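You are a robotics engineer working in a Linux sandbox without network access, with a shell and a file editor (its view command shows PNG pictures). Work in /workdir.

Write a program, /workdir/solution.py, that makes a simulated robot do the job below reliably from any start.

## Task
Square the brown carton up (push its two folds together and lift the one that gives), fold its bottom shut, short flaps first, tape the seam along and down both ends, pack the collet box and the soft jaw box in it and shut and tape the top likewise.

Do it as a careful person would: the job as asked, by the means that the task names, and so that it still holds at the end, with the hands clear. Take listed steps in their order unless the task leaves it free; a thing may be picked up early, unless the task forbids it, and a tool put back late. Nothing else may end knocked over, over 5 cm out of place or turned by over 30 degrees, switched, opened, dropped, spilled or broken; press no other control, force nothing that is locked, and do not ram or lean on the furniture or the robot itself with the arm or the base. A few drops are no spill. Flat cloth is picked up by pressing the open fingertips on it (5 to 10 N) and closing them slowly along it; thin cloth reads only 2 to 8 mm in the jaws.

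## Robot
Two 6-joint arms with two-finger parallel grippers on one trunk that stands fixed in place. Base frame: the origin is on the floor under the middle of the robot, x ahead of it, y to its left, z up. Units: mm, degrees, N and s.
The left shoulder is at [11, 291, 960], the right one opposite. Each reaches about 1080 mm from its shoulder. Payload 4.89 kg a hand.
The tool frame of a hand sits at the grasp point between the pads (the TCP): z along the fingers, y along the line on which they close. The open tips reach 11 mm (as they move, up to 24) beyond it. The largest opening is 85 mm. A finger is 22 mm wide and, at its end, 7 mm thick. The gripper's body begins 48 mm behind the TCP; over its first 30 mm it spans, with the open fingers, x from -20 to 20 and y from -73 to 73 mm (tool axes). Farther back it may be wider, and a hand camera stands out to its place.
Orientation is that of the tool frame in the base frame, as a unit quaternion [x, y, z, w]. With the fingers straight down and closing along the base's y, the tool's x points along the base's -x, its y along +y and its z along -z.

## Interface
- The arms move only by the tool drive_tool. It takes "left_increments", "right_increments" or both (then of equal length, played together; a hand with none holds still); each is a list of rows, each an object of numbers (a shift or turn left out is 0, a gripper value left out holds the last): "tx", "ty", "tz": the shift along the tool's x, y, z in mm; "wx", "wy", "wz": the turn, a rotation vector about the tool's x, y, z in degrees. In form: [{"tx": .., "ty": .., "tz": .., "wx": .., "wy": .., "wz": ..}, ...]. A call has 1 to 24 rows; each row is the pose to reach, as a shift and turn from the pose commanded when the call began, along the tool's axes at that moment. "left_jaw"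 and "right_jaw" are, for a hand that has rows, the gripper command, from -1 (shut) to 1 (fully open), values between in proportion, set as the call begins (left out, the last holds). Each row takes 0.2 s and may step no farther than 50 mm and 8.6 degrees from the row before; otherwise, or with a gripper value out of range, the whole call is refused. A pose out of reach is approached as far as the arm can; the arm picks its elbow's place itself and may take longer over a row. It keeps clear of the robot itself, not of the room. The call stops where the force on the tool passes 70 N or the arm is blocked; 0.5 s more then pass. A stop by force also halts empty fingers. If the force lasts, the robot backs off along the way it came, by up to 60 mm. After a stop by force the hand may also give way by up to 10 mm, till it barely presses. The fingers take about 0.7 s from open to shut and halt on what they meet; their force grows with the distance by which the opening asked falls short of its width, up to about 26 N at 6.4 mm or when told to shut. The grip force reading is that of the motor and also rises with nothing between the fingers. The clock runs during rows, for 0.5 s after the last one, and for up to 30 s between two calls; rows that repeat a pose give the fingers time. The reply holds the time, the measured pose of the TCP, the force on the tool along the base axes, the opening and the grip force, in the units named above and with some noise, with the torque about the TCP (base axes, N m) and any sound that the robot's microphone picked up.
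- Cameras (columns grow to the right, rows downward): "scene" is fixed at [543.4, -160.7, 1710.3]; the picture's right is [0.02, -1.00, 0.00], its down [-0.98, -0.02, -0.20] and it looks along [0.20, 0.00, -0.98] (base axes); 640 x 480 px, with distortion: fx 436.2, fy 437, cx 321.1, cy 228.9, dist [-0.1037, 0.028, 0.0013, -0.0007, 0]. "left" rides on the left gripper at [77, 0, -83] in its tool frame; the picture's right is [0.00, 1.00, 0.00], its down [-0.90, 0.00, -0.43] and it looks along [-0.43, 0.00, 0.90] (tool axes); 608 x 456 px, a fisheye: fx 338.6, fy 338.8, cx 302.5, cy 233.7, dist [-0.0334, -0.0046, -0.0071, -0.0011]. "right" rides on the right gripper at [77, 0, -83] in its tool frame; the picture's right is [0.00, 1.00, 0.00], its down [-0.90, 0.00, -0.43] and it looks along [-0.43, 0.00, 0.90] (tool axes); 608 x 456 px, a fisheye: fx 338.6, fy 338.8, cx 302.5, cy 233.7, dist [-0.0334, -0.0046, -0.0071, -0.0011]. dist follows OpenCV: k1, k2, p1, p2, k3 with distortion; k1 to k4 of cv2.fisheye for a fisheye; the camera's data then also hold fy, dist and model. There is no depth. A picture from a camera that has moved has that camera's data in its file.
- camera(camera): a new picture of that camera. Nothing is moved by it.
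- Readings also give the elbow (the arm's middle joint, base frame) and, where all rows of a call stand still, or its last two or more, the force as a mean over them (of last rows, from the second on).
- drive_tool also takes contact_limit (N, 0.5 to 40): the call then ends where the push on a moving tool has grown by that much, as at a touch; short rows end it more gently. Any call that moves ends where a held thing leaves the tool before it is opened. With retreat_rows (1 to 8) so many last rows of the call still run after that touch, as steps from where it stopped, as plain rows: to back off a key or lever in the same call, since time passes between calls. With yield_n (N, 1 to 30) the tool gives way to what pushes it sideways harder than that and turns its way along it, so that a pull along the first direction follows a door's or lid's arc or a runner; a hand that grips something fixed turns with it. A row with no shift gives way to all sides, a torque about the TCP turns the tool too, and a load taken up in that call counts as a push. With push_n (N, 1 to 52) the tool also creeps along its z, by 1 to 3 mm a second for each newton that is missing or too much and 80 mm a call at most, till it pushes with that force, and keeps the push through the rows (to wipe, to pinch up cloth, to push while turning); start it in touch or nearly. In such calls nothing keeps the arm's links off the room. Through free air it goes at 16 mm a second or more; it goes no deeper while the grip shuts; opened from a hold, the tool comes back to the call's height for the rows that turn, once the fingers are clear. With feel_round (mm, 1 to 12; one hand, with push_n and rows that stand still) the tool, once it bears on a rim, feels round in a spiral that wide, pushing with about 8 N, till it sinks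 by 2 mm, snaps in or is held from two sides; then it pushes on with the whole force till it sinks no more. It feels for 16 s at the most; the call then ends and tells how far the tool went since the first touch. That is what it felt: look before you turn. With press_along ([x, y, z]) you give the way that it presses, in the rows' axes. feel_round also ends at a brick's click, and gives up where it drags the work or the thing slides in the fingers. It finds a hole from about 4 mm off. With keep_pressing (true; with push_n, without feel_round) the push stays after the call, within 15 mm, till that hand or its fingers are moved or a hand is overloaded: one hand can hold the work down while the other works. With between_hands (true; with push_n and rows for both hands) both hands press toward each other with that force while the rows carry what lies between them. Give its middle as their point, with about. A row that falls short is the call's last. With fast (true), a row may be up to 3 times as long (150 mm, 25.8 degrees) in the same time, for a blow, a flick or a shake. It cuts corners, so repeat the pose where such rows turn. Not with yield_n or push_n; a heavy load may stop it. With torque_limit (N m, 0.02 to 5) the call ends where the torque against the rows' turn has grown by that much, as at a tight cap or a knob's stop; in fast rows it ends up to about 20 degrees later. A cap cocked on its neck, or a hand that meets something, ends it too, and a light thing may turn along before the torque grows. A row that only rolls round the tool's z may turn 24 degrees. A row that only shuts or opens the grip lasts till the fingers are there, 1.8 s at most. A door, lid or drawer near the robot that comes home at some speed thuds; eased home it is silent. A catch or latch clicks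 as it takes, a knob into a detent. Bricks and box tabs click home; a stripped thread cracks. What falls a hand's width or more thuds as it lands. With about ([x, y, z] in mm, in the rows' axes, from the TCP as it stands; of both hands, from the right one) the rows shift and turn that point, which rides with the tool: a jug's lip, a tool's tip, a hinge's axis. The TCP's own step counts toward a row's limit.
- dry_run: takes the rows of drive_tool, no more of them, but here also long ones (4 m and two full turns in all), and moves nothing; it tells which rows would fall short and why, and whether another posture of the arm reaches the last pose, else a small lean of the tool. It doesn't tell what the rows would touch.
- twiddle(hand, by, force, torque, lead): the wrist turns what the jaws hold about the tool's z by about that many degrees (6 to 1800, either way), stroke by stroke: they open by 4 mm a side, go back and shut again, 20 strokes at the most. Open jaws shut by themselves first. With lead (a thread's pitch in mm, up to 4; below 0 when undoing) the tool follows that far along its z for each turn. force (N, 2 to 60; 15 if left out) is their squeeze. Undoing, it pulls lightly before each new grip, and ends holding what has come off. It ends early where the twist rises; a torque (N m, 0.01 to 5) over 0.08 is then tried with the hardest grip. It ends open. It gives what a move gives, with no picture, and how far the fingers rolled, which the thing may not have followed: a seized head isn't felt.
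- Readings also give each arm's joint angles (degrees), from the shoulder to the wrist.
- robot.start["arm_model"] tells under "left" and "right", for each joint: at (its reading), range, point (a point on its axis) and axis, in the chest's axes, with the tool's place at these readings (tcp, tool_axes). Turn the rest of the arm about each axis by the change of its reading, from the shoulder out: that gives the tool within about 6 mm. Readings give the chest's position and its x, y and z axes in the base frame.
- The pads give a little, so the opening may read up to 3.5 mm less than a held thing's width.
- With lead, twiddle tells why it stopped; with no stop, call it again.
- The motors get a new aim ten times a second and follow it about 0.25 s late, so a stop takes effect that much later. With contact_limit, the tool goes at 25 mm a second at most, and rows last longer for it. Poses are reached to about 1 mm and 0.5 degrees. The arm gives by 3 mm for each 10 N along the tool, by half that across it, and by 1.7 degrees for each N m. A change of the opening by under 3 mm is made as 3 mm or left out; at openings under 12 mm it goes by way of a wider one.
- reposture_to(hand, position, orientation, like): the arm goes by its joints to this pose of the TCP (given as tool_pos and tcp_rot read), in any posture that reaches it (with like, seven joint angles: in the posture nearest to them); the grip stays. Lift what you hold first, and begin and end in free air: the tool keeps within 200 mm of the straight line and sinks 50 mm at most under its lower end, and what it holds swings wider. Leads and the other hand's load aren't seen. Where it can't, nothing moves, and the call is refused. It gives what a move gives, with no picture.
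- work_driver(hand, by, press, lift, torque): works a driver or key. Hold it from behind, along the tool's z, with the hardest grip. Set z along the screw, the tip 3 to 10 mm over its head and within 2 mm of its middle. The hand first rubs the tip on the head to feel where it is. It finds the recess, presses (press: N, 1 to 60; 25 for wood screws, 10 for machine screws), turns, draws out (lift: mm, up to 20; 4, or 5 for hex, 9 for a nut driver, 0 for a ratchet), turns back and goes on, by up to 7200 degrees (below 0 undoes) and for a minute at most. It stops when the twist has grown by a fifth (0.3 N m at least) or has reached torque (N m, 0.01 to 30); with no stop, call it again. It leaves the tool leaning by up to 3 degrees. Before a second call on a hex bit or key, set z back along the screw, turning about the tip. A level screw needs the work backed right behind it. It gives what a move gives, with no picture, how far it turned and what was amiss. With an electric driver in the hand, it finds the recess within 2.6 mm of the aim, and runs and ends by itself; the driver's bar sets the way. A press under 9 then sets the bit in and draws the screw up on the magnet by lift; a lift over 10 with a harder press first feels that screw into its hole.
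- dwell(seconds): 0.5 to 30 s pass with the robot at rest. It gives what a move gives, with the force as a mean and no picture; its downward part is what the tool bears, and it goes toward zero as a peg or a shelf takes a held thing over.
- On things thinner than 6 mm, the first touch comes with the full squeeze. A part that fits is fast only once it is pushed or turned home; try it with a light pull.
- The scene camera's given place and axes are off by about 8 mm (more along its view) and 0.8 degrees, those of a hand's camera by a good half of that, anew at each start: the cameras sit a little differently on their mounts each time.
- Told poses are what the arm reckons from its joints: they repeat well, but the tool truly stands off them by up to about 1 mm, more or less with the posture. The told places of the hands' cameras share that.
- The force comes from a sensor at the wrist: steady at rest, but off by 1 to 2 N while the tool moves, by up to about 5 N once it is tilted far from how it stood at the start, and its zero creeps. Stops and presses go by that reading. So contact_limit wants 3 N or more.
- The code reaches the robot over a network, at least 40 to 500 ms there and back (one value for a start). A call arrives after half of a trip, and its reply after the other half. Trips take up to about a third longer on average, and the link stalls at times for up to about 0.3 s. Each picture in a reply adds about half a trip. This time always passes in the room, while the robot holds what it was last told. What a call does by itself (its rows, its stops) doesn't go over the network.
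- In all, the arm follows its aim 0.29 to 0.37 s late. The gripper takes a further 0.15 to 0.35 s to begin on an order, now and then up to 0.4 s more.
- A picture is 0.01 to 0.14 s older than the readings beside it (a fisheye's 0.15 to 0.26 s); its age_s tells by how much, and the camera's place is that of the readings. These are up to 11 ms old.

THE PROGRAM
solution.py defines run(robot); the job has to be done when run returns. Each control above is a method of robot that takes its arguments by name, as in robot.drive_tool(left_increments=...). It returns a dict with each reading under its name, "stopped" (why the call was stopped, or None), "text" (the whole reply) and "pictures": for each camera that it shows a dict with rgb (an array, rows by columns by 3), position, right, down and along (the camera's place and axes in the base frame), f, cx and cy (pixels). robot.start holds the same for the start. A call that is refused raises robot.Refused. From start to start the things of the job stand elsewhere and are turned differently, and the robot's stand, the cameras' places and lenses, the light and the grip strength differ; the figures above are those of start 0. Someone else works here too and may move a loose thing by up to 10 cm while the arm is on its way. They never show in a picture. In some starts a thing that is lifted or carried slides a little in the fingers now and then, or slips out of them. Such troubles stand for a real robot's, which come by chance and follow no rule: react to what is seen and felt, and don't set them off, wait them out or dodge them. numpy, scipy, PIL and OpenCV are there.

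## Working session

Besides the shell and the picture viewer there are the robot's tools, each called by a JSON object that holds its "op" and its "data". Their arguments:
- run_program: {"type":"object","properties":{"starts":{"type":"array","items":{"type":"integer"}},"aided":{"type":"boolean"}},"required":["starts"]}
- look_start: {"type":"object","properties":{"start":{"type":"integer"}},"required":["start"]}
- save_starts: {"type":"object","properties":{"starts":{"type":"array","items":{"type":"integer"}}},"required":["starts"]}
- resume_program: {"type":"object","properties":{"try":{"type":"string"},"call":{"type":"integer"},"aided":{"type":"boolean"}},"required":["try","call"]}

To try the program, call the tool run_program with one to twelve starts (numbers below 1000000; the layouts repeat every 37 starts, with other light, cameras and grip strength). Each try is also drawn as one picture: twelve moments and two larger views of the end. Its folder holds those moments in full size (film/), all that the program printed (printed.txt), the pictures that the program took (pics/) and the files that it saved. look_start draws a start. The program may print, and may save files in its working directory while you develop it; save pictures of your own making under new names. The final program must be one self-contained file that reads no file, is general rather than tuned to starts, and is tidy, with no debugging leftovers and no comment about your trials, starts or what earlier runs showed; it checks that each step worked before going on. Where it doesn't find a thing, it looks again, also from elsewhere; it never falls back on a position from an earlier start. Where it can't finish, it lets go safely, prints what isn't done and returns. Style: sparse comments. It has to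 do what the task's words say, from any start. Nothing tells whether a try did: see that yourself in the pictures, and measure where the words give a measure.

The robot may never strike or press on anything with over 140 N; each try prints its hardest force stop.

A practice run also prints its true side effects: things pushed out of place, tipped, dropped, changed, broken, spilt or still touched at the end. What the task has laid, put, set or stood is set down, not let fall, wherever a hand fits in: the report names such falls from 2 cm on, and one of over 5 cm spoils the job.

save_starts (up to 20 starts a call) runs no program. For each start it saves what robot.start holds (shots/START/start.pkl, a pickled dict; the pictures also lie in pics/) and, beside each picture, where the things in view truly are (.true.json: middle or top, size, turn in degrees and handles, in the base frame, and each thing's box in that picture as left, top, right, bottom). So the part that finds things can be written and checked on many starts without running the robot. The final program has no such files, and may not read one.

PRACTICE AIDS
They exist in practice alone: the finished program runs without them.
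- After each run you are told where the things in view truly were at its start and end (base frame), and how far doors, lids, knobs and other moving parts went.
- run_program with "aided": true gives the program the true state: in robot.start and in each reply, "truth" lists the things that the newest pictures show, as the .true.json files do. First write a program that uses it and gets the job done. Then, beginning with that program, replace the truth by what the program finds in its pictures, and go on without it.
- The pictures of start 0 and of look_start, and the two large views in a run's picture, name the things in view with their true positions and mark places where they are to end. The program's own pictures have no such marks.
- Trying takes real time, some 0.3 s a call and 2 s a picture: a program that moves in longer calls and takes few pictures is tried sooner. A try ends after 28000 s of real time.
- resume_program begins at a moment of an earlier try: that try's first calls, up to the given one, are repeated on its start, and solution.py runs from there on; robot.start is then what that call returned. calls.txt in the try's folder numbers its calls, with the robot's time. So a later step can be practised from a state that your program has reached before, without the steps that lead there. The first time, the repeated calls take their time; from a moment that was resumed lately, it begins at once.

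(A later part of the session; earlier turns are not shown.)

```bash
cd /workdir; for f in runs/063*/log.txt; do echo $f; sed -n '/== 4/,$p' $f | cut -c1-165; done
```

```text
runs/063_start223/log.txt
== 4 fold_bottom call 127
  bent True t323 L [ 2.7 -0.6  2. ] R [-0.8  1.2  4.1] lbf=115 lw=88 rbf=127 c=[572, -144, 861] y=-44 t=90
carton t337 n138 1 [623.8 -94.3 -43.6  89.1   0.6  69.4  -1.6  68.6] 108 0.09 | true [623. -94.] lbf=68 lw=88 rbf=76 c=[572, -144, 861] y=-44 t=90
  pinched 3.5 t353 L [-0.3 -0.7 -0.5] R [0.2 0.6 2. ] bbf=-2 lbf=92 lw=88 rbf=92 c=[571, -144, 861] y=-44 t=90
carton t378 n153 1 [623.4 -92.2 -43.1  86.    0.2  83.9  34.8  84.7] 157 0.06 | true [623.5 -93.5] bbf=34 lbf=81 lw=87 rbf=88 c=[572, -143, 861] y=-43 t=90
  bent False t390 L [-0.5  3.2  0.3] R [ 0.4 -3.6  0.4] bbf=35 fbf=4 lbf=82 lw=88 rbf=88 c=[575, -140, 861] y=-43 t=90
carton t395 n162 1 [628.2 -87.1 -42.8  85.7   1.4  83.1  35.1  84. ] 162 0.08 | true [627.5 -88.5] bbf=34 lbf=82 lw=88 rbf=88 c=[576, -139, 861] y=-43 t=90
  bent False t406 L [-0.9  3.4  0.3] R [ 0.8 -2.4 -0.3] bbf=37 fbf=4 lbf=82 lw=88 rbf=88 c=[579, -136, 862] y=-43 t=90
carton t412 n171 1 [632.2 -81.9 -42.5  86.3   2.1  82.2  34.9  83.2] 173 0.1 | true [632. -83.] bbf=34 lbf=82 lw=88 rbf=88 c=[581, -134, 861] y=-43 t=90
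  bent False t423 L [-0.7  1.9  0.2] R [ 0.4 -2.7  0. ] bbf=36 fbf=5 lbf=82 lw=88 rbf=88 c=[584, -130, 861] y=-43 t=90
carton t428 n180 1 [638.2 -75.6 -42.4  86.4   2.   82.6  35.1  82.2] 167 0.1 | true [637.5 -76.5] bbf=34 lbf=82 lw=88 rbf=88 c=[587, -128, 861] y=-43 t=90
  bent False t440 L [-0.3  3.6 -0.1] R [ 0.1 -3.  -0.8] bbf=38 fbf=5 lbf=82 lw=88 rbf=88 c=[591, -125, 862] y=-42 t=90
carton t446 n189 1 [642.4 -69.9 -41.9  86.4   2.3  81.1  34.8  81.5] 170 0.09 | true [642. -71.] bbf=34 lbf=82 lw=88 rbf=88 c=[592, -123, 861] y=-42 t=90
TROUBLE t446 n189 the flaps do not fold 
collet box t464 n198 (array([569.6, 173.2,  45.1]), array([105.,  48.,  36.])) [569.0, 173.0, 758.0] 
  took 48.0 t474 L [-0.5 -0.2 -2. ] R [-0.3  0.1 -1.1] bbf=34 lbf=82 lw=88 rbf=88 c=[592, -123, 861] y=-42 t=90
collet box t486 n209 (array([549.7, 193.4,  45. ]), array([105.,  48.,  36.])) [549.0, 193.0, 758.0] 
parked t486 n209 collet box [549.7 193.4  45. ] [548.6 193.3] 
carton t496 n214 1 [643.  -69.9 -41.8  85.8   1.7  82.4  35.1  80.8] 163 0.11 | true [642. -71.] bbf=34 lbf=82 lw=88 rbf=88 c=[592, -123, 861] y=-42 t=90
  bent False t506 L [ 0.5  2.6 -0.2] R [ 0.4 -2.9 -1.5] bbf=37 fbf=5 lbf=82 lw=88 rbf=88 c=[596, -120, 862] y=-41 t=90
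carton t512 n223 1 [647.2 -63.8 -41.5  86.1   2.   82.2  35.   80.1] 176 0.07 | true [647. -65.] bbf=34 lbf=82 lw=88 rbf=88 c=[597, -117, 861] y=-42 t=90
  bent False t523 L [-0.9  2.4 -0.7] R [ 0.3 -2.9  0. ] bbf=37 fbf=5 lbf=82 lw=88 rbf=88 c=[600, -113, 862] y=-41 t=90
carton t529 n232 1 [652.5 -58.8 -41.   87.4   2.2  82.6  35.   78.9] 160 0.06 | true [651. -59.] bbf=34 lbf=82 lw=88 rbf=88 c=[602, -111, 861] y=-41 t=90
  pinched (0, 100.0, 50) t554 L [-15.1  -1.2  -0.1] R [14.9  1.7 -0.6] bbf=28 lbf=81 rbf=86 c=[605, -114, 862] y=-41 t=90
  carried t556 L [-14.3  -0.1  -1. ] R [14.2 -0.  -0.3] bbf=28 lbf=81 rbf=86 c=[579, -152, 870] y=-45 t=90
carton t565 n248 1 [ 629.5 -100.4  -44.5   88.6    1.7   81.2   28.2   78.1] 145 0.05 | true [ 629.5 -101.5] bbf=28 lbf=82 rbf=86 c=[578, -152, 861] y=-45 t=90
carton t570 n252 1 [ 629.4 -100.2  -44.4   88.     1.6   80.3   28.2   77.6] 153 0.05 | true [ 629.5 -101.5] bbf=28 lbf=82 rbf=86 c=[578, -152, 861] y=-45 t=90
  bent False t581 L [-0.5  3.4  0.6] R [ 0.4 -3.4 -0.5] bbf=40 fbf=9 lbf=83 lw=88 rbf=88 c=[582, -148, 863] y=-43 t=91
carton t586 n261 1 [636.1 -93.1 -43.4  91.1   1.7  80.5  35.2  76.8] 180 0.06 | true [635.5 -94. ] bbf=34 lbf=82 lw=88 rbf=88 c=[585, -145, 861] y=-43 t=90
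  bent False t598 L [-0.2  2.7  0.2] R [ 0.6 -2.6 -1.1] bbf=39 fbf=7 lbf=83 lw=88 rbf=88 c=[588, -142, 862] y=-43 t=90
carton t603 n270 1 [641.9 -87.2 -42.7  88.5   2.2  80.6  35.1  75.7] 153 0.1 | true [641.  -87.5] bbf=34 lbf=82 lw=88 rbf=88 c=[590, -139, 861] y=-43 t=90
TROUBLE t603 n270 the flaps do not fold 
carton t626 n281 1 [641.6 -86.5 -42.4  86.4   1.5  80.   35.2  75.5] 157 0.1 | true [641.  -87.5] bbf=34 lbf=82 lw=88 rbf=88 c=[590, -139, 861] y=-43 t=90
  bent False t637 L [0.  2.1 0.8] R [ 0.8 -2.7 -0.6] bbf=38 fbf=6 lbf=83 lw=88 rbf=88 c=[595, -136, 862] y=-42 t=90
carton t643 n290 1 [645.3 -80.9 -42.2  88.4   2.7  77.6  34.9  74.9] 162 0.1 | true [645.5 -82. ] bbf=34 lbf=82 lw=88 rbf=88 c=[595, -133, 861] y=-42 t=90
  bent False t654 L [-0.3  1.6 -0.3] R [ 0.8 -3.4 -0.3] bbf=37 fbf=5 lbf=82 lw=88 rbf=88 c=[598, -131, 861] y=-42 t=90
carton t659 n299 1 [649.8 -76.1 -42.1  87.    2.3  80.2  35.2  74.1] 146 0.11 | true [649.  -76.5] bbf=34 lbf=82 lw=88 rbf=88 c=[599, -128, 861] y=-42 t=90
  bent False t671 L [-1.1  2.7 -0.2] R [ 0.4 -2.4 -0.6] bbf=37 fbf=5 lbf=82 lw=88 rbf=88 c=[601, -125, 862] y=-42 t=90
carton t676 n308 1 [654.2 -70.  -41.9  88.3   2.7  80.1  34.9  73.4] 157 0.08 | true [654. -71.] bbf=34 lbf=82 lw=88 rbf=88 c=[604, -122, 861] y=-42 t=90
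  bent False t686 L [-0.5  3.3  0.5] R [ 1.  -3.4  0.4] bbf=37 fbf=5 lbf=82 lw=88 rbf=88 c=[608, -119, 861] y=-41 t=90
carton t692 n317 1 [659.8 -64.8 -41.4  87.5   2.1  80.2  34.9  72.7] 164 0.06 | true [658.5 -64.5] bbf=34 lbf=82 lw=88 rbf=88 c=[609, -117, 861] y=-41 t=90
  pinched (0, 100.0, 50) t716 L [-12.   -1.1   0.3] R [12.2  1.9 -0.4] bbf=28 lbf=81 rbf=86 c=[611, -119, 862] y=-41 t=90
  carried t718 L [-11.9  -0.7  -1.3] R [12.1  0.9  0.1] bbf=28 lbf=81 rbf=86 c=[578, -152, 869] y=-45 t=90
carton t728 n333 1 [ 629.8 -100.6  -44.8   91.9    1.5   80.1   28.6   77.8] 169 0.04 | true [ 629.5 -101. ] bbf=28 lbf=82 rbf=86 c=[578, -151, 861] y=-45 t=90
carton t732 n337 1 [ 630.  -100.3  -44.6   91.     1.4   80.    29.    77. ] 144 0.05 | true [ 629.5 -101. ] bbf=28 lbf=82 rbf=86 c=[578, -151, 861] y=-45 t=90
TROUBLE t732 n337 the flaps do not fold 
carton t755 n348 1 [ 629.5 -100.1  -44.4   88.9    1.7   79.3   28.5   76.3] 134 0.05 | true [ 629.5 -101. ] bbf=28 lbf=82 rbf=86 c=[578, -151, 861] y=-45 t=90
  bent False t766 L [0.1 1.6 1.1] R [-0.2 -2.2  0.6] bbf=42 fbf=8 lbf=84 lw=88 rbf=88 c=[583, -147, 863] y=-43 t=91
carton t772 n357 1 [635.9 -92.9 -42.9  91.4   1.7  79.5  35.1  75.5] 180 0.06 | true [635.5 -93.5] bbf=34 lbf=82 lw=88 rbf=88 c=[585, -144, 861] y=-43 t=90
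  bent False t783 L [-0.2  2.1 -0.2] R [ 0.6 -2.4 -0.4] bbf=38 fbf=6 lbf=83 lw=88 rbf=88 c=[588, -142, 861] y=-42 t=90
carton t789 n366 1 [640.5 -87.7 -42.3  88.1   2.4  79.9  35.   74.7] 157 0.11 | true [640. -88.] bbf=34 lbf=82 lw=88 rbf=88 c=[589, -139, 861] y=-42 t=90
  bent False t800 L [-0.   2.5  0.7] R [ 0.6 -3.1 -0.2] bbf=38 fbf=6 lbf=82 lw=88 rbf=88 c=[593, -137, 862] y=-42 t=90
carton t806 n375 1 [645.5 -82.2 -42.1  87.3   2.6  80.2  34.7  74.1] 155 0.09 | true [644.5 -82.5] bbf=34 lbf=82 lw=88 rbf=88 c=[594, -134, 861] y=-42 t=90
  bent False t816 L [-0.3  1.9  0.5] R [ 1.  -2.3  1. ] bbf=37 fbf=6 lbf=82 lw=88 rbf=88 c=[598, -131, 861] y=-42 t=90
carton t822 n384 1 [651.  -76.  -41.9  86.5   1.8  79.8  35.3  73.6] 154 0.09 | true [649.5 -77. ] bbf=34 lbf=82 lw=88 rbf=88 c=[600, -128, 861] y=-42 t=90
TROUBLE t822 n384 the flaps do not fold 
carton t845 n395 1 [650.8 -76.3 -41.8  86.7   2.1  79.6  35.   73.2] 148 0.11 | true [649.5 -77. ] bbf=34 lbf=82 lw=88 rbf=88 c=[600, -128, 861] y=-42 t=90
  bent False t856 L [-0.5  2.5 -0.1] R [ 0.3 -3.1 -0.3] bbf=37 fbf=6 lbf=82 lw=88 rbf=88 c=[603, -126, 862] y=-41 t=90
carton t861 n404 1 [656.  -70.5 -41.3  88.1   2.3  80.2  34.6  72.4] 168 0.05 | true [654.5 -70.5] bbf=34 lbf=82 lw=88 rbf=88 c=[605, -123, 861] y=-41 t=90
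  bent False t873 L [-0.8  2.2  1.1] R [ 0.1 -3.3 -0.5] bbf=38 fbf=5 lbf=82 lw=88 rbf=88 c=[609, -120, 863] y=-41 t=91
carton t878 n413 1 [660.2 -63.4 -41.2  86.5   2.2  81.8  34.9  72.1] 162 0.07 | true [659.5 -64.5] bbf=34 lbf=82 lw=88 rbf=88 c=[610, -116, 861] y=-41 t=90
  pinched (0, 100.0, 50) t903 L [-13.2  -1.3   0.8] R [13.3  2.  -0.9] bbf=28 lbf=81 rbf=86 c=[612, -118, 862] y=-41 t=90
  carried t905 L [-12.4  -0.3  -1.6] R [12.8  0.9 -0.4] bbf=28 lbf=81 rbf=86 c=[578, -152, 870] y=-45 t=90
carton t914 n429 1 [ 630.1 -101.   -44.9   92.2    1.5   81.9   28.1   78.7] 166 0.05 | true [ 629.5 -101. ] bbf=28 lbf=82 rbf=86 c=[578, -151, 861] y=-45 t=90
carton t919 n433 1 [ 630.1 -101.   -44.9   92.1    1.5   81.9   27.9   77.7] 170 0.04 | true [ 629.5 -101. ] bbf=28 lbf=82 rbf=86 c=[578, -151, 861] y=-45 t=90
  bent False t930 L [-0.3  1.7  0.4] R [ 0.8 -2.3  0. ] bbf=42 fbf=8 lbf=84 lw=88 rbf=88 c=[584, -147, 863] y=-42 t=91
carton t936 n442 1 [636.5 -91.8 -42.5  91.4   1.4  82.1  35.   76.9] 179 0.04 | true [636.  -92.5] bbf=34 lbf=82 lw=88 rbf=88 c=[585, -144, 861] y=-42 t=90
  bent False t946 L [-0.2  2.4  0.1] R [ 0.7 -2.9 -0.4] bbf=39 fbf=6 lbf=83 lw=88 rbf=88 c=[590, -142, 862] y=-41 t=90
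carton t951 n451 1 [642.3 -85.9 -41.4  90.6   2.3  81.9  34.9  76.1] 178 0.09 | true [642.  -86.5] bbf=34 lbf=82 lw=88 rbf=88 c=[592, -138, 861] y=-41 t=90
TROUBLE t951 n451 the flaps do not fold 
runs/063_start227/log.txt
== 4 fold_bottom call 130
  bent True t350 L [1.8 0.1 3.9] R [-0.6 -1.   2.9] lbf=118 rbf=120 c=[638, -90, 861] y=-45 t=90
carton t364 n141 1 [690.  -39.3 -45.1  88.8  -0.6  72.2   0.   70.8] 161 0.0 | true [690. -40.] lbf=70 rbf=71 c=[638, -90, 861] y=-45 t=90
  pinched 3.7 t381 L [-0.6 -0.7  2.2] R [-0.2  0.2  1.5] lbf=93 rbf=93 c=[638, -89, 861] y=-45 t=90
carton t406 n156 1 [689.7 -39.5 -45.6  89.6   0.3  86.7  33.8  85.9] 217 0.02 | true [690.5 -39.5] bbf=34 lbf=84 rbf=86 c=[639, -90, 861] y=-45 t=90
  bent False t420 L [-0.3  1.8  2.2] R [-0.5 -3.4  3. ] bbf=84 btf=6 fbf=31 lw=88 c=[653, -78, 861] y=-41 t=90
poor t427 n165 [697.  -33.4] -44.62 27 0.89 
carton t427 n165 1 [731.    1.6 -42.2  88.1  13.3  87.8  42.2  86.5] 203 0.04 | true [731.   1.] bbf=43 fbf=14 lbf=87 lw=87 rbf=88 c=[681, -51, 861] y=-42 t=90
soft jaw box t456 n171 (array([650.7, 232.3,  45.1]), array([90., 55., 40.])) [651.0, 232.0, 760.0] 
  took 54.7 t474 L [-0.2  1.1 -4.2] R [ 0.3 -1.4 -2.8] bbf=43 fbf=14 lbf=87 lw=87 rbf=88 c=[681, -51, 861] y=-42 t=90
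soft jaw box t493 n184 (array([652.2, 276.7,  44.8]), array([90., 55., 40.])) [652.0, 276.0, 760.0] 
parked t493 n184 soft jaw box [652.2 276.7  44.8] [651.1 274.7] 
  pinched (0, 100.0, 50) t510 L [-15.3  -0.6  -1.2] R [15.3  0.6 -0.9] bbf=40 fbf=14 lbf=85 rbf=86 c=[683, -53, 862] y=-42 t=90
  carried t512 L [-14.1   1.5  -1.5] R [14.1 -0.8 -0.8] bbf=40 fbf=14 lbf=85 rbf=86 c=[639, -92, 870] y=-45 t=90
carton t522 n197 1 [689.8 -40.7 -45.   89.9  14.2  89.5  39.5  87.8] 216 0.04 | true [690.5 -40.5] bbf=40 fbf=14 lbf=85 rbf=86 c=[639, -92, 861] y=-44 t=90
carton t527 n201 1 [689.7 -40.6 -45.   90.1  14.2  91.2  39.6  88.4] 219 0.04 | true [690.5 -40.5] bbf=40 fbf=14 lbf=85 rbf=86 c=[639, -92, 861] y=-44 t=90
  bent True t540 L [-1.1  1.5  2.8] R [-0.8 -2.7  5.4] btf=3 fbf=88 c=[648, -86, 861] y=-42 t=90
carton t554 n211 1 [696.2 -33.9 -42.5  88.9  50.8  89.7  52.3  89.6] 236 0.06 | true [696.5 -34.5] bbf=52 btf=2 fbf=51 lbf=88 rbf=88 c=[647, -87, 861] y=-42 t=90
== 5 tape call 211
runs/063_start240/log.txt
== 4 fold_bottom call 133
  bent True t326 L [0.4 0.3 4.5] R [-0.4 -1.1  3.2] lbf=124 rbf=115 c=[558, -143, 861] y=-44 t=90
carton t338 n144 1 [608.7 -93.2 -43.4  91.3   1.6  69.7  -0.6  69.2] 102 0.14 | true [608.5 -92. ] lbf=74 rbf=68 c=[558, -143, 861] y=-44 t=90
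  pinched 3.6 t353 L [-0.5 -0.3 -0.2] R [-0.1 -0.4  2.3] lbf=93 rbf=93 c=[557, -144, 861] y=-43 t=90
carton t377 n159 1 [607.7 -94.7 -43.   90.3   0.8  86.2  34.6  84. ] 157 0.05 | true [607. -94.] bbf=34 lbf=82 lw=88 rbf=87 c=[556, -145, 861] y=-43 t=90
  bent False t390 L [-1.3  0.5  0.7] R [ 1.2 -1.2  0.9] bbf=36 lbf=82 lw=87 rbf=88 c=[591, -107, 861] y=-31 t=90
poor t395 n168 [625.3 -62.8] -42.87 71 0.67 
carton t395 n168 1 [637.7 -41.9 -28.   89.5  -0.4  87.5  31.   83.4] 143 0.05 | true [637.5 -41.5] bbf=33 lbf=81 lw=87 rbf=88 c=[601, -103, 861] y=-28 t=90
carton t411 n172 1 [637.7 -42.8 -28.   87.9   0.4  86.1  32.4  84. ] 141 0.12 | true [637.5 -41.5] bbf=33 lbf=81 lw=87 rbf=88 c=[601, -103, 861] y=-28 t=90
collet box t426 n178 (array([666.5, 206.1,  45.4]), array([105.,  48.,  36.])) [667.0, 207.0, 758.0] 
  took 48.4 t442 L [-1.  -0.2 -2.2] R [-0.9 -0.8  0.4] bbf=33 lbf=81 lw=87 rbf=88 c=[601, -103, 861] y=-28 t=90
collet box t461 n191 (array([656.6, 237.9,  45. ]), array([105.,  48.,  36.])) [657.0, 239.0, 758.0] 
parked t461 n191 collet box [656.6 237.9  45. ] [658.2 239.3] 
soft jaw box t466 n194 (array([541.5, 185. ,  45.4]), array([90., 55., 40.])) [542.0, 186.0, 760.0] 
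  took 55.2 t475 L [-0.9 -0.4 -3.4] R [-1.6 -0.4  0.3] bbf=33 lbf=81 lw=87 rbf=88 c=[599, -132, 861] y=-19 t=90
soft jaw box t486 n205 (array([531.8, 218.5,  45.4]), array([90., 55., 40.])) [533.0, 220.0, 760.0] 
parked t486 n205 soft jaw box [531.8 218.5  45.4] [530.9 218.1] 
  pinched (0, 100.0, 50) t500 L [-19.1   2.4   1.5] R [18.3 -3.4 -1.1] bbf=33 lbf=80 lw=87 rbf=88 c=[598, -134, 862] y=-21 t=90
  carried t503 L [-16.9   8.1  -1. ] R [16.7 -8.6 -0.3] bbf=33 lbf=80 lw=87 rbf=88 c=[538, -162, 869] y=-38 t=89
carton t512 n218 1 [ 585.3 -106.4  -36.4   89.4    1.9   85.9   30.9   84. ] 179 0.02 | true [ 585.  -105.5] bbf=32 lbf=80 lw=87 rbf=88 c=[539, -161, 861] y=-37 t=90
  pinched (0, 100.0, 50) t524 L [-13.8  -1.7  -0.3] R [13.5  2.1 -0.2] bbf=23 lbf=80 rbf=84 c=[542, -164, 862] y=-37 t=90
  carried t526 L [-14.4  -0.2  -1.1] R [14.4 -0.6  0.7] bbf=23 lbf=81 rbf=84 c=[551, -136, 870] y=-45 t=90
carton t535 n230 1 [601.9 -87.4 -45.4  91.1  -0.1  87.9  22.4  82.8] 136 0.01 | true [601.5 -86. ] bbf=23 lbf=81 rbf=84 c=[549, -136, 861] y=-46 t=90
carton t539 n234 1 [602.  -87.7 -45.5  91.4  -0.3  89.5  22.4  81.7] 137 0.02 | true [601.5 -86. ] bbf=23 lbf=81 rbf=84 c=[549, -136, 861] y=-46 t=90
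  bent False t550 L [-1.4  3.1  0. ] R [ 1.  -4.1 -0.5] bbf=26 fbf=15 lbf=82 rbf=84 c=[547, -138, 862] y=-45 t=90
carton t555 n243 1 [604.  -84.6 -44.8  91.5   5.3  90.9  23.5  80.5] 140 0.03 | true [603. -83.] bbf=27 fbf=5 lbf=82 rbf=85 c=[552, -133, 861] y=-45 t=90
  bent False t566 L [ 0.1  1.6 -0.1] R [ 0.3 -1.9 -1.1] bbf=38 fbf=10 lbf=84 rbf=87 c=[559, -128, 861] y=-42 t=90
carton t570 n252 1 [609.6 -74.9 -42.   91.    5.9  91.3  29.7  80. ] 160 0.09 | true [609.  -74.5] bbf=36 fbf=6 lbf=83 rbf=87 c=[560, -127, 861] y=-42 t=90
  bent False t582 L [-0.9  0.7  2.9] R [-0.6 -2.6  3.1] bbf=82 btf=3 fbf=41 lw=88 c=[572, -116, 861] y=-39 t=90
poor t587 n261 [623.5 -60.1] -38.7 123 0.27 
carton t587 n261 1 [623.8 -60.  -38.9  89.1  21.4  92.9  42.5  80. ] 211 0.03 | true [623.5 -60. ] bbf=41 fbf=21 lbf=86 lw=88 rbf=88 c=[576, -114, 861] y=-39 t=90
TROUBLE t587 n261 the flaps do not fold 
carton t622 n272 1 [623.9 -60.6 -39.3  87.6  21.   92.9  40.7  80.2] 150 0.04 | true [623.5 -60. ] bbf=41 fbf=21 lbf=86 lw=88 rbf=88 c=[576, -114, 861] y=-39 t=90
  bent True t633 L [0.1 1.8 4.1] R [-0.2 -2.4  5.3] btf=3 lw=88 c=[582, -109, 861] y=-39 t=90
carton t646 n282 1 [628.1 -54.4 -38.   87.9  51.7  89.4  52.8  89. ] 202 0.03 | true [627.5 -54.5] bbf=52 btf=2 fbf=52 lbf=88 rbf=88 c=[581, -110, 861] y=-39 t=90
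== 5 tape call 282
runs/063_start250/log.txt
== 4 fold_bottom call 134
  bent True t334 L [1.1 0.8 3.7] R [ 0.3 -0.3  3. ] lbf=120 rbf=119 c=[642, -95, 861] y=-44 t=90
carton t347 n145 1 [694.6 -43.7 -43.7  88.4  -1.4  68.5   0.1  69.5] 135 0.13 | true [692.5 -43.5] lbf=71 rbf=70 c=[642, -95, 861] y=-44 t=90
  pinched 3.6 t363 L [-0.1  0.4 -0.4] R [-0.1  0.5  2.1] rbf=92 c=[641, -95, 861] y=-44 t=90
carton t388 n160 1 [692.2 -45.6 -43.9  91.    0.   85.6  34.1  84.1] 182 0.07 | true [691.5 -44.5] bbf=34 lbf=84 rbf=86 c=[641, -96, 861] y=-44 t=90
  bent False t401 L [0.7 1.5 0.8] R [ 0.5 -0.5  0.4] bbf=36 lbf=82 lw=87 rbf=88 c=[676, -58, 861] y=-33 t=90
poor t408 n169 [710.4 -15.8] -46.24 75 0.62 
carton t408 n169 1 [724.7   3.7 -31.5  89.7  -0.7  85.5  31.3  83.1] 149 0.09 | true [724.   5.] bbf=33 lbf=81 lw=87 rbf=88 c=[684, -55, 861] y=-31 t=90
soft jaw box t433 n175 (array([629.7, 229.5,  44.9]), array([90., 55., 40.])) [629.0, 230.0, 760.0] 
  took 54.9 t443 L [ 0.6 -0.1 -3.4] R [1.5 1.  1.2] bbf=33 lbf=81 lw=87 rbf=88 c=[684, -55, 861] y=-31 t=90
soft jaw box t455 n186 (array([621.1, 263.1,  44.8]), array([90., 55., 40.])) [620.0, 264.0, 760.0] 
parked t455 n186 soft jaw box [621.1 263.1  44.8] [619.3 264.1] 
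  pinched (0, 100.0, 62) t472 L [-14.7  -2.4   0.3] R [14.6  1.1  0.1] bbf=27 lbf=80 lw=88 rbf=86 c=[687, -57, 863] y=-31 t=90
  carried t475 L [-14.6   1.8  -1.3] R [14.2 -2.5  0.3] bbf=27 lbf=81 lw=88 rbf=86 c=[640, -90, 870] y=-44 t=90
carton t483 n199 1 [691.3 -40.8 -44.6  90.5  -1.1  86.   25.6  82.9] 174 0.07 | true [691. -40.] bbf=27 lbf=81 rbf=86 c=[639, -90, 861] y=-44 t=90
carton t488 n203 1 [691.4 -41.  -44.6  89.8  -1.1  86.7  27.   82.4] 176 0.07 | true [691. -40.] bbf=27 lbf=81 rbf=86 c=[639, -90, 861] y=-44 t=90
  bent False t499 L [-0.8  3.6 -0.3] R [ 0.2 -2.9 -0.3] bbf=31 fbf=9 lbf=82 lw=88 rbf=87 c=[639, -92, 862] y=-43 t=90
carton t505 n212 1 [694.6 -37.  -44.   89.4   2.   87.2  30.7  82.2] 187 0.07 | true [693.5 -36. ] bbf=31 lbf=82 lw=88 rbf=87 c=[643, -87, 861] y=-44 t=90
  bent False t518 L [-1.1  1.6  1.2] R [ 0.7 -0.7  0.7] bbf=36 lbf=82 lw=87 rbf=88 c=[678, -49, 861] y=-36 t=90
poor t524 n221 [709.6  -9.5] -53.15 126 0.52 
carton t524 n221 1 [728.3  10.6 -37.   89.1  -0.8  87.   31.8  81.2] 154 0.09 | true [727.5  11.5] bbf=33 lbf=81 lw=87 rbf=88 c=[682, -44, 861] y=-36 t=90
  pinched (0, 100.0, 62) t560 L [-13.8  -0.9   2. ] R [12.3  1.3 -0.3] bbf=28 lbf=80 lw=88 rbf=87 c=[685, -47, 862] y=-36 t=90
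  carried t564 L [-12.    1.1  -1. ] R [11.6 -1.6 -0.1] bbf=28 lbf=80 lw=88 rbf=87 c=[639, -91, 870] y=-44 t=90
carton t573 n237 1 [690.6 -40.7 -44.   89.1  -1.4  87.3  28.9  80.9] 148 0.09 | true [690. -40.] bbf=28 lbf=81 lw=88 rbf=87 c=[638, -90, 861] y=-44 t=90
carton t577 n241 1 [690.7 -41.3 -44.2  88.9  -0.9  88.   28.3  81.5] 174 0.07 | true [690. -40.] bbf=28 lbf=81 lw=88 rbf=87 c=[638, -90, 861] y=-44 t=90
  bent False t589 L [-0.8  1.8  0.7] R [ 0.5 -2.8  0.3] bbf=32 fbf=6 lbf=81 lw=88 rbf=87 c=[641, -91, 862] y=-43 t=90
carton t594 n250 1 [694.  -37.4 -43.8  88.9   2.3  88.6  32.3  81. ] 180 0.07 | true [693.5 -36.5] bbf=33 lbf=82 lw=88 rbf=88 c=[642, -87, 861] y=-44 t=90
TROUBLE t594 n250 the flaps do not fold 
carton t618 n261 1 [694.3 -37.6 -43.8  88.7   1.9  89.1  32.5  80.8] 181 0.08 | true [693.5 -36.5] bbf=33 lbf=82 lw=88 rbf=88 c=[642, -87, 861] y=-44 t=90
  bent False t629 L [0.2 3.5 0.4] R [ 1.  -3.1 -0.4] bbf=46 fbf=8 lbf=84 lw=88 rbf=88 c=[647, -82, 862] y=-42 t=90
carton t634 n270 1 [698.6 -30.7 -42.7  89.2   1.9  89.5  35.1  80.2] 175 0.07 | true [698. -30.] bbf=36 lbf=82 lw=88 rbf=88 c=[647, -81, 861] y=-43 t=90
  bent False t646 L [-0.2  2.8  0.1] R [ 0.9 -3.1  0.1] bbf=39 fbf=6 lbf=83 lw=88 rbf=88 c=[650, -79, 862] y=-42 t=90
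carton t652 n279 1 [703.6 -24.9 -42.7  88.    2.1  90.   36.1  80.6] 161 0.07 | true [702.5 -24. ] bbf=36 lbf=82 lw=88 rbf=88 c=[652, -75, 861] y=-43 t=90
  bent False t663 L [-1.   2.6  0.9] R [ 0.4 -2.9 -0.1] bbf=40 fbf=6 lbf=83 lw=88 rbf=88 c=[655, -73, 862] y=-42 t=90
carton t669 n288 1 [707.2 -20.2 -42.4  88.4   2.1  90.4  35.7  80.2] 179 0.06 | true [706.5 -19.5] bbf=36 lbf=82 lw=88 rbf=88 c=[656, -71, 861] y=-42 t=90
  bent False t680 L [-1.2  2.5  0.5] R [ 0.3 -2.7 -0.1] bbf=40 fbf=6 lbf=83 lw=88 rbf=88 c=[659, -68, 861] y=-41 t=90
carton t685 n297 1 [712.3 -14.2 -42.1  88.3   2.1  90.8  36.1  79.5] 164 0.06 | true [711.5 -13. ] bbf=36 lbf=82 lw=88 rbf=88 c=[662, -65, 861] y=-42 t=90
TROUBLE t685 n297 the flaps do not fold 
  MSG t 690.9 right hand out of reach, approached as far as the arm can row 3 (row 3: joint 3 at its end (1 is at the shoulder); short by 5.0 mm and 0.0 degrees)
carton t708 n308 1 [712.4 -14.1 -42.   88.1   1.9  91.1  35.7  79.6] 159 0.07 | true [711.5 -13. ] bbf=36 lbf=82 lw=88 rbf=88 c=[662, -65, 861] y=-42 t=90
  bent False t719 L [0.3 3.  0.2] R [ 0.4 -3.1 -0.5] bbf=40 fbf=7 lbf=83 lw=88 rbf=88 c=[665, -63, 861] y=-41 t=90
carton t725 n317 1 [716.9  -8.4 -42.2  88.1   2.   91.3  35.9  78.9] 157 0.08 | true [716.  -7.] bbf=36 lbf=82 lw=88 rbf=88 c=[666, -59, 861] y=-42 t=90
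  bent False t736 L [-0.4  2.6  0. ] R [ 0.7 -2.5 -0.1] bbf=40 fbf=5 lbf=83 lw=88 rbf=88 c=[670, -56, 862] y=-41 t=90
carton t742 n326 1 [721.2  -2.3 -41.9  88.6   2.1  91.7  35.8  78.7] 171 0.06 | true [720.  -1.] bbf=36 lbf=82 lw=88 rbf=88 c=[671, -53, 861] y=-42 t=90
  pinched (0, 100.0, 50) t766 L [-14.9  -1.2   3.3] R [13.6  0.1 -0.3] bbf=31 lbf=82 lw=88 rbf=87 c=[674, -56, 863] y=-41 t=90
  carried t769 L [-13.9   0.7  -0.2] R [13.4 -0.2 -0.3] bbf=31 lbf=82 rbf=87 c=[640, -91, 870] y=-44 t=90
carton t778 n342 1 [692.3 -41.9 -44.9  90.5   1.6  92.7  30.8  78.1] 184 0.07 | true [691.5 -40.5] bbf=31 lbf=82 rbf=86 c=[640, -90, 861] y=-45 t=90
carton t782 n346 1 [692.1 -41.3 -44.8  89.3   1.3  93.3  31.1  78.4] 161 0.07 | true [691.5 -40.5] bbf=31 lbf=82 rbf=86 c=[640, -90, 861] y=-45 t=90
  bent False t795 L [ 0.   1.4 -0.3] R [0.3 0.1 0.3] bbf=36 lbf=82 lw=87 rbf=88 c=[674, -54, 861] y=-39 t=90
poor t801 n355 [715.5  -8.8] -51.52 80 0.61 
carton t801 n355 1 [729.6   5.1 -39.8  88.9   0.4  93.2  31.3  77.6] 144 0.07 | true [729.   7.] bbf=32 lbf=81 lw=87 rbf=88 c=[681, -47, 861] y=-39 t=90
  pinched (0, 100.0, 50) t838 L [-13.9  -1.4   0. ] R [12.7  0.6 -0.6] bbf=30 lbf=80 lw=88 rbf=88 c=[685, -50, 862] y=-39 t=90
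  carried t841 L [-12.9   0.3  -1.8] R [12.5 -0.5 -0.5] bbf=30 lbf=80 lw=88 rbf=88 c=[641, -91, 870] y=-44 t=90
  STOP t 843.8 stopped in row 4 (right hand): the held thing left the tool; the comma
carton t851 n372 1 [692.2 -41.2 -44.   89.2   0.   94.3  29.8  77.4] 185 0.07 | true [691.5 -39.5] bbf=30 lbf=81 lw=88 rbf=88 c=[640, -90, 861] y=-44 t=90
carton t855 n376 1 [692.5 -41.  -43.9  88.4  -0.2  94.7  30.   77.4] 170 0.08 | true [691.5 -39.5] bbf=30 lbf=81 lw=88 rbf=88 c=[640, -90, 861] y=-44 t=90
  bent False t866 L [-1.1  3.5 -0.2] R [ 0.4 -2.5 -0.3] bbf=32 fbf=6 lbf=81 lw=88 rbf=88 c=[642, -90, 862] y=-42 t=90
carton t873 n385 1 [695.  -37.3 -43.2  88.7   2.   95.3  32.6  77.4] 175 0.07 | true [694.5 -36.5] bbf=33 lbf=81 lw=88 rbf=88 c=[643, -87, 861] y=-43 t=90
TROUBLE t873 n385 the flaps do not fold 
carton t896 n396 1 [695.2 -37.3 -43.3  88.7   1.9  95.9  32.6  77.1] 184 0.07 | true [694.5 -36.5] bbf=33 lbf=81 lw=88 rbf=88 c=[643, -87, 861] y=-43 t=90
  bent False t907 L [-0.4  1.1  0.6] R [ 0.1 -1.6  0.4] bbf=41 fbf=6 lbf=83 lw=88 rbf=88 c=[646, -85, 864] y=-42 t=91
carton t913 n405 1 [699.7 -31.2 -42.5  89.1   2.   96.5  36.3  76.7] 174 0.06 | true [698.5 -30. ] bbf=36 lbf=82 lw=88 rbf=88 c=[648, -81, 861] y=-42 t=90
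  bent False t923 L [-0.4  2.9 -0.7] R [ 0.6 -2.9 -0.2] bbf=40 fbf=6 lbf=83 lw=88 rbf=88 c=[651, -79, 862] y=-42 t=90
carton t929 n414 1 [703.8 -24.8 -42.1  88.4   2.1  96.9  35.8  76.3] 173 0.06 | true [703.5 -24. ] bbf=36 lbf=82 lw=88 rbf=88 c=[653, -76, 861] y=-42 t=90
  bent False t940 L [-0.1  2.7 -0.7] R [ 0.7 -2.9  0. ] bbf=41 fbf=6 lbf=83 lw=88 rbf=88 c=[656, -73, 862] y=-41 t=90
carton t946 n423 1 [707.8 -19.3 -41.8  88.3   2.   97.4  36.1  75.9] 173 0.06 | true [707.  -18.5] bbf=36 lbf=82 lw=88 rbf=88 c=[657, -70, 861] y=-42 t=90
  bent False t957 L [-0.7  2.7  0.8] R [ 0.5 -2.9 -0.5] bbf=39 fbf=5 lbf=83 lw=88 rbf=88 c=[660, -68, 862] y=-41 t=90
carton t962 n432 1 [712.  -13.9 -41.4  88.    1.9  97.3  36.1  75.6] 161 0.07 | true [711.5 -13. ] bbf=36 lbf=82 lw=88 rbf=88 c=[662, -65, 861] y=-41 t=90
TROUBLE t962 n432 the flaps do not fold 
  MSG t 968.3 right hand out of reach, approached as far as the arm can row 3 (row 3: joint 3 at its end (1 is at the shoulder); short by 11.0 mm and 0.0 degrees)
carton t986 n443 1 [711.9 -13.8 -41.5  87.7   1.9  97.5  35.4  75.8] 162 0.07 | true [711.5 -13. ] bbf=36 lbf=82 lw=88 rbf=88 c=[662, -65, 861] y=-41 t=90
  bent False t997 L [-1.2  1.5  0.4] R [ 0.4 -2.3 -0.8] bbf=40 fbf=5 lbf=83 lw=88 rbf=88 c=[665, -63, 862] y=-41 t=90
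carton t1002 n452 1 [715.4  -8.3 -41.2  88.1   2.1  97.7  36.1  76.2] 169 0.07 | true [715.  -7.] bbf=36 lbf=82 lw=88 rbf=88 c=[666, -60, 861] y=-41 t=90
  bent False t1014 L [-1.3  2.4  0.2] R [ 0.2 -2.5 -0.6] bbf=39 fbf=5 lbf=83 lw=88 rbf=88 c=[668, -58, 862] y=-40 t=90
carton t1019 n461 1 [719.4  -3.  -41.2  88.4   2.3  97.8  35.6  76.8] 162 0.06 | true [719.  -2.] bbf=36 lbf=82 lw=88 rbf=88 c=[670, -54, 861] y=-41 t=90
  pinched (0, 100.0, 50) t1044 L [-10.8  -1.5   1.8] R [ 9.8  0.7 -0.8] bbf=31 lbf=82 rbf=87 c=[673, -58, 862] y=-41 t=90
  carried t1046 L [-10.8  -1.   -1.1] R [11.4  0.  -0.2] bbf=31 lbf=82 rbf=86 c=[641, -92, 870] y=-45 t=90
carton t1055 n477 1 [692.7 -42.3 -44.9  89.9   1.7  98.7  30.7  76.5] 176 0.07 | true [692.  -40.5] bbf=31 lbf=82 rbf=86 c=[640, -91, 861] y=-45 t=90
carton t1060 n481 1 [692.6 -42.1 -44.9  89.9   1.6  99.6  31.1  76.3] 185 0.06 | true [692.  -40.5] bbf=31 lbf=82 rbf=86 c=[640, -91, 861] y=-45 t=90
  bent False t1073 L [-0.4  0.8  0.4] R [-0.1 -0.4  0.8] bbf=36 lbf=82 lw=87 rbf=88 c=[676, -55, 861] y=-37 t=90
poor t1079 n490 [713.1 -12.2] -52.31 73 0.64 
carton t1079 n490 1 [729.7   5.7 -38.1  89.3  -1.1  99.2  32.4  75.7] 150 0.08 | true [729.   7.] bbf=33 lbf=81 lw=87 rbf=88 c=[682, -48, 861] y=-37 t=90
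carton t1094 n494 1 [727.5   6.7 -37.7  86.8  -0.3  99.   30.8  78.1] 151 0.1 | true [729.   7.] bbf=33 lbf=81 lw=87 rbf=88 c=[682, -48, 861] y=-37 t=90
  pinched (0, 100.0, 62) t1119 L [-15.5  -1.6   2.2] R [16.1  1.9 -0.3] bbf=27 lbf=80 lw=88 rbf=86 c=[683, -50, 862] y=-37 t=90
  carried t1122 L [-15.2   1.7  -1.7] R [15.4 -1.   0.1] bbf=27 lbf=81 rbf=86 c=[639, -90, 870] y=-45 t=90
carton t1131 n510 1 [691.  -41.3 -44.9  90.5  -1.2  99.8  26.3  77.3] 176 0.07 | true [690.5 -39.5] bbf=27 lbf=81 rbf=86 c=[638, -90, 861] y=-45 t=90
carton t1136 n514 1 [690.8 -40.8 -44.9  89.8  -1.2 100.4  26.8  76.7] 168 0.07 | true [690.5 -39.5] bbf=27 lbf=81 rbf=86 c=[638, -90, 861] y=-45 t=90
  bent False t1147 L [-0.4  1.8  0. ] R [ 0.8 -1.8 -0.1] bbf=34 fbf=7 lbf=83 rbf=87 c=[640, -90, 863] y=-43 t=91
carton t1153 n523 1 [693.8 -36.3 -43.6  89.9   2.2 100.9  34.2  76.7] 188 0.07 | true [693.  -35.5] bbf=36 lbf=83 rbf=87 c=[643, -86, 861] y=-43 t=90
TROUBLE t1153 n523 the flaps do not fold 
```

```bash
cd /workdir; ls; wc -l dev/*.py solution.py
```

```text
dev
pics
runs
shots
solution.py
start0
tmp
   271 dev/base.py
    15 dev/body.py
    26 dev/cam.py
    28 dev/dbg.py
    20 dev/e1.py
    12 dev/e10.py
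    21 dev/e11.py
    23 dev/e12.py
    20 dev/e13.py
    16 dev/e14.py
    21 dev/e15.py
    31 dev/e16.py
    26 dev/e17.py
    22 dev/e18.py
    12 dev/e19.py
    22 dev/e2.py
    10 dev/e20.py
    26 dev/e21.py
    11 dev/e3.py
    26 dev/e4.py
    21 dev/e5.py
    22 dev/e6.py
    18 dev/e7.py
    24 dev/e8.py
    21 dev/e9.py
     5 dev/ed.py
    44 dev/ex.py
     6 dev/final.py
  1607 dev/final_055.py
   129 dev/find.py
   919 dev/job.py
   711 dev/job_045.py
   808 dev/job_051.py
   875 dev/job_055.py
   639 dev/job_old.py
    28 dev/kin.py
    69 dev/lib0.py
    98 dev/mock.py
     7 dev/off.py
     1 dev/plan.py
    72 dev/poses.py
    16 dev/run.py
    14 dev/sheet.py
    18 dev/t.py
    24 dev/tail.py
    20 dev/tools.py
   273 dev/vision.py
    12 dev/x1.py
    15 dev/x10.py
    26 dev/x11.py
     2 dev/x12.py
    16 dev/x2.py
    22 dev/x3.py
    26 dev/x4.py
    27 dev/x5.py
    24 dev/x6.py
    15 dev/x7.py
    24 dev/x8.py
    21 dev/x9.py
  1720 solution.py
  9098 total
```

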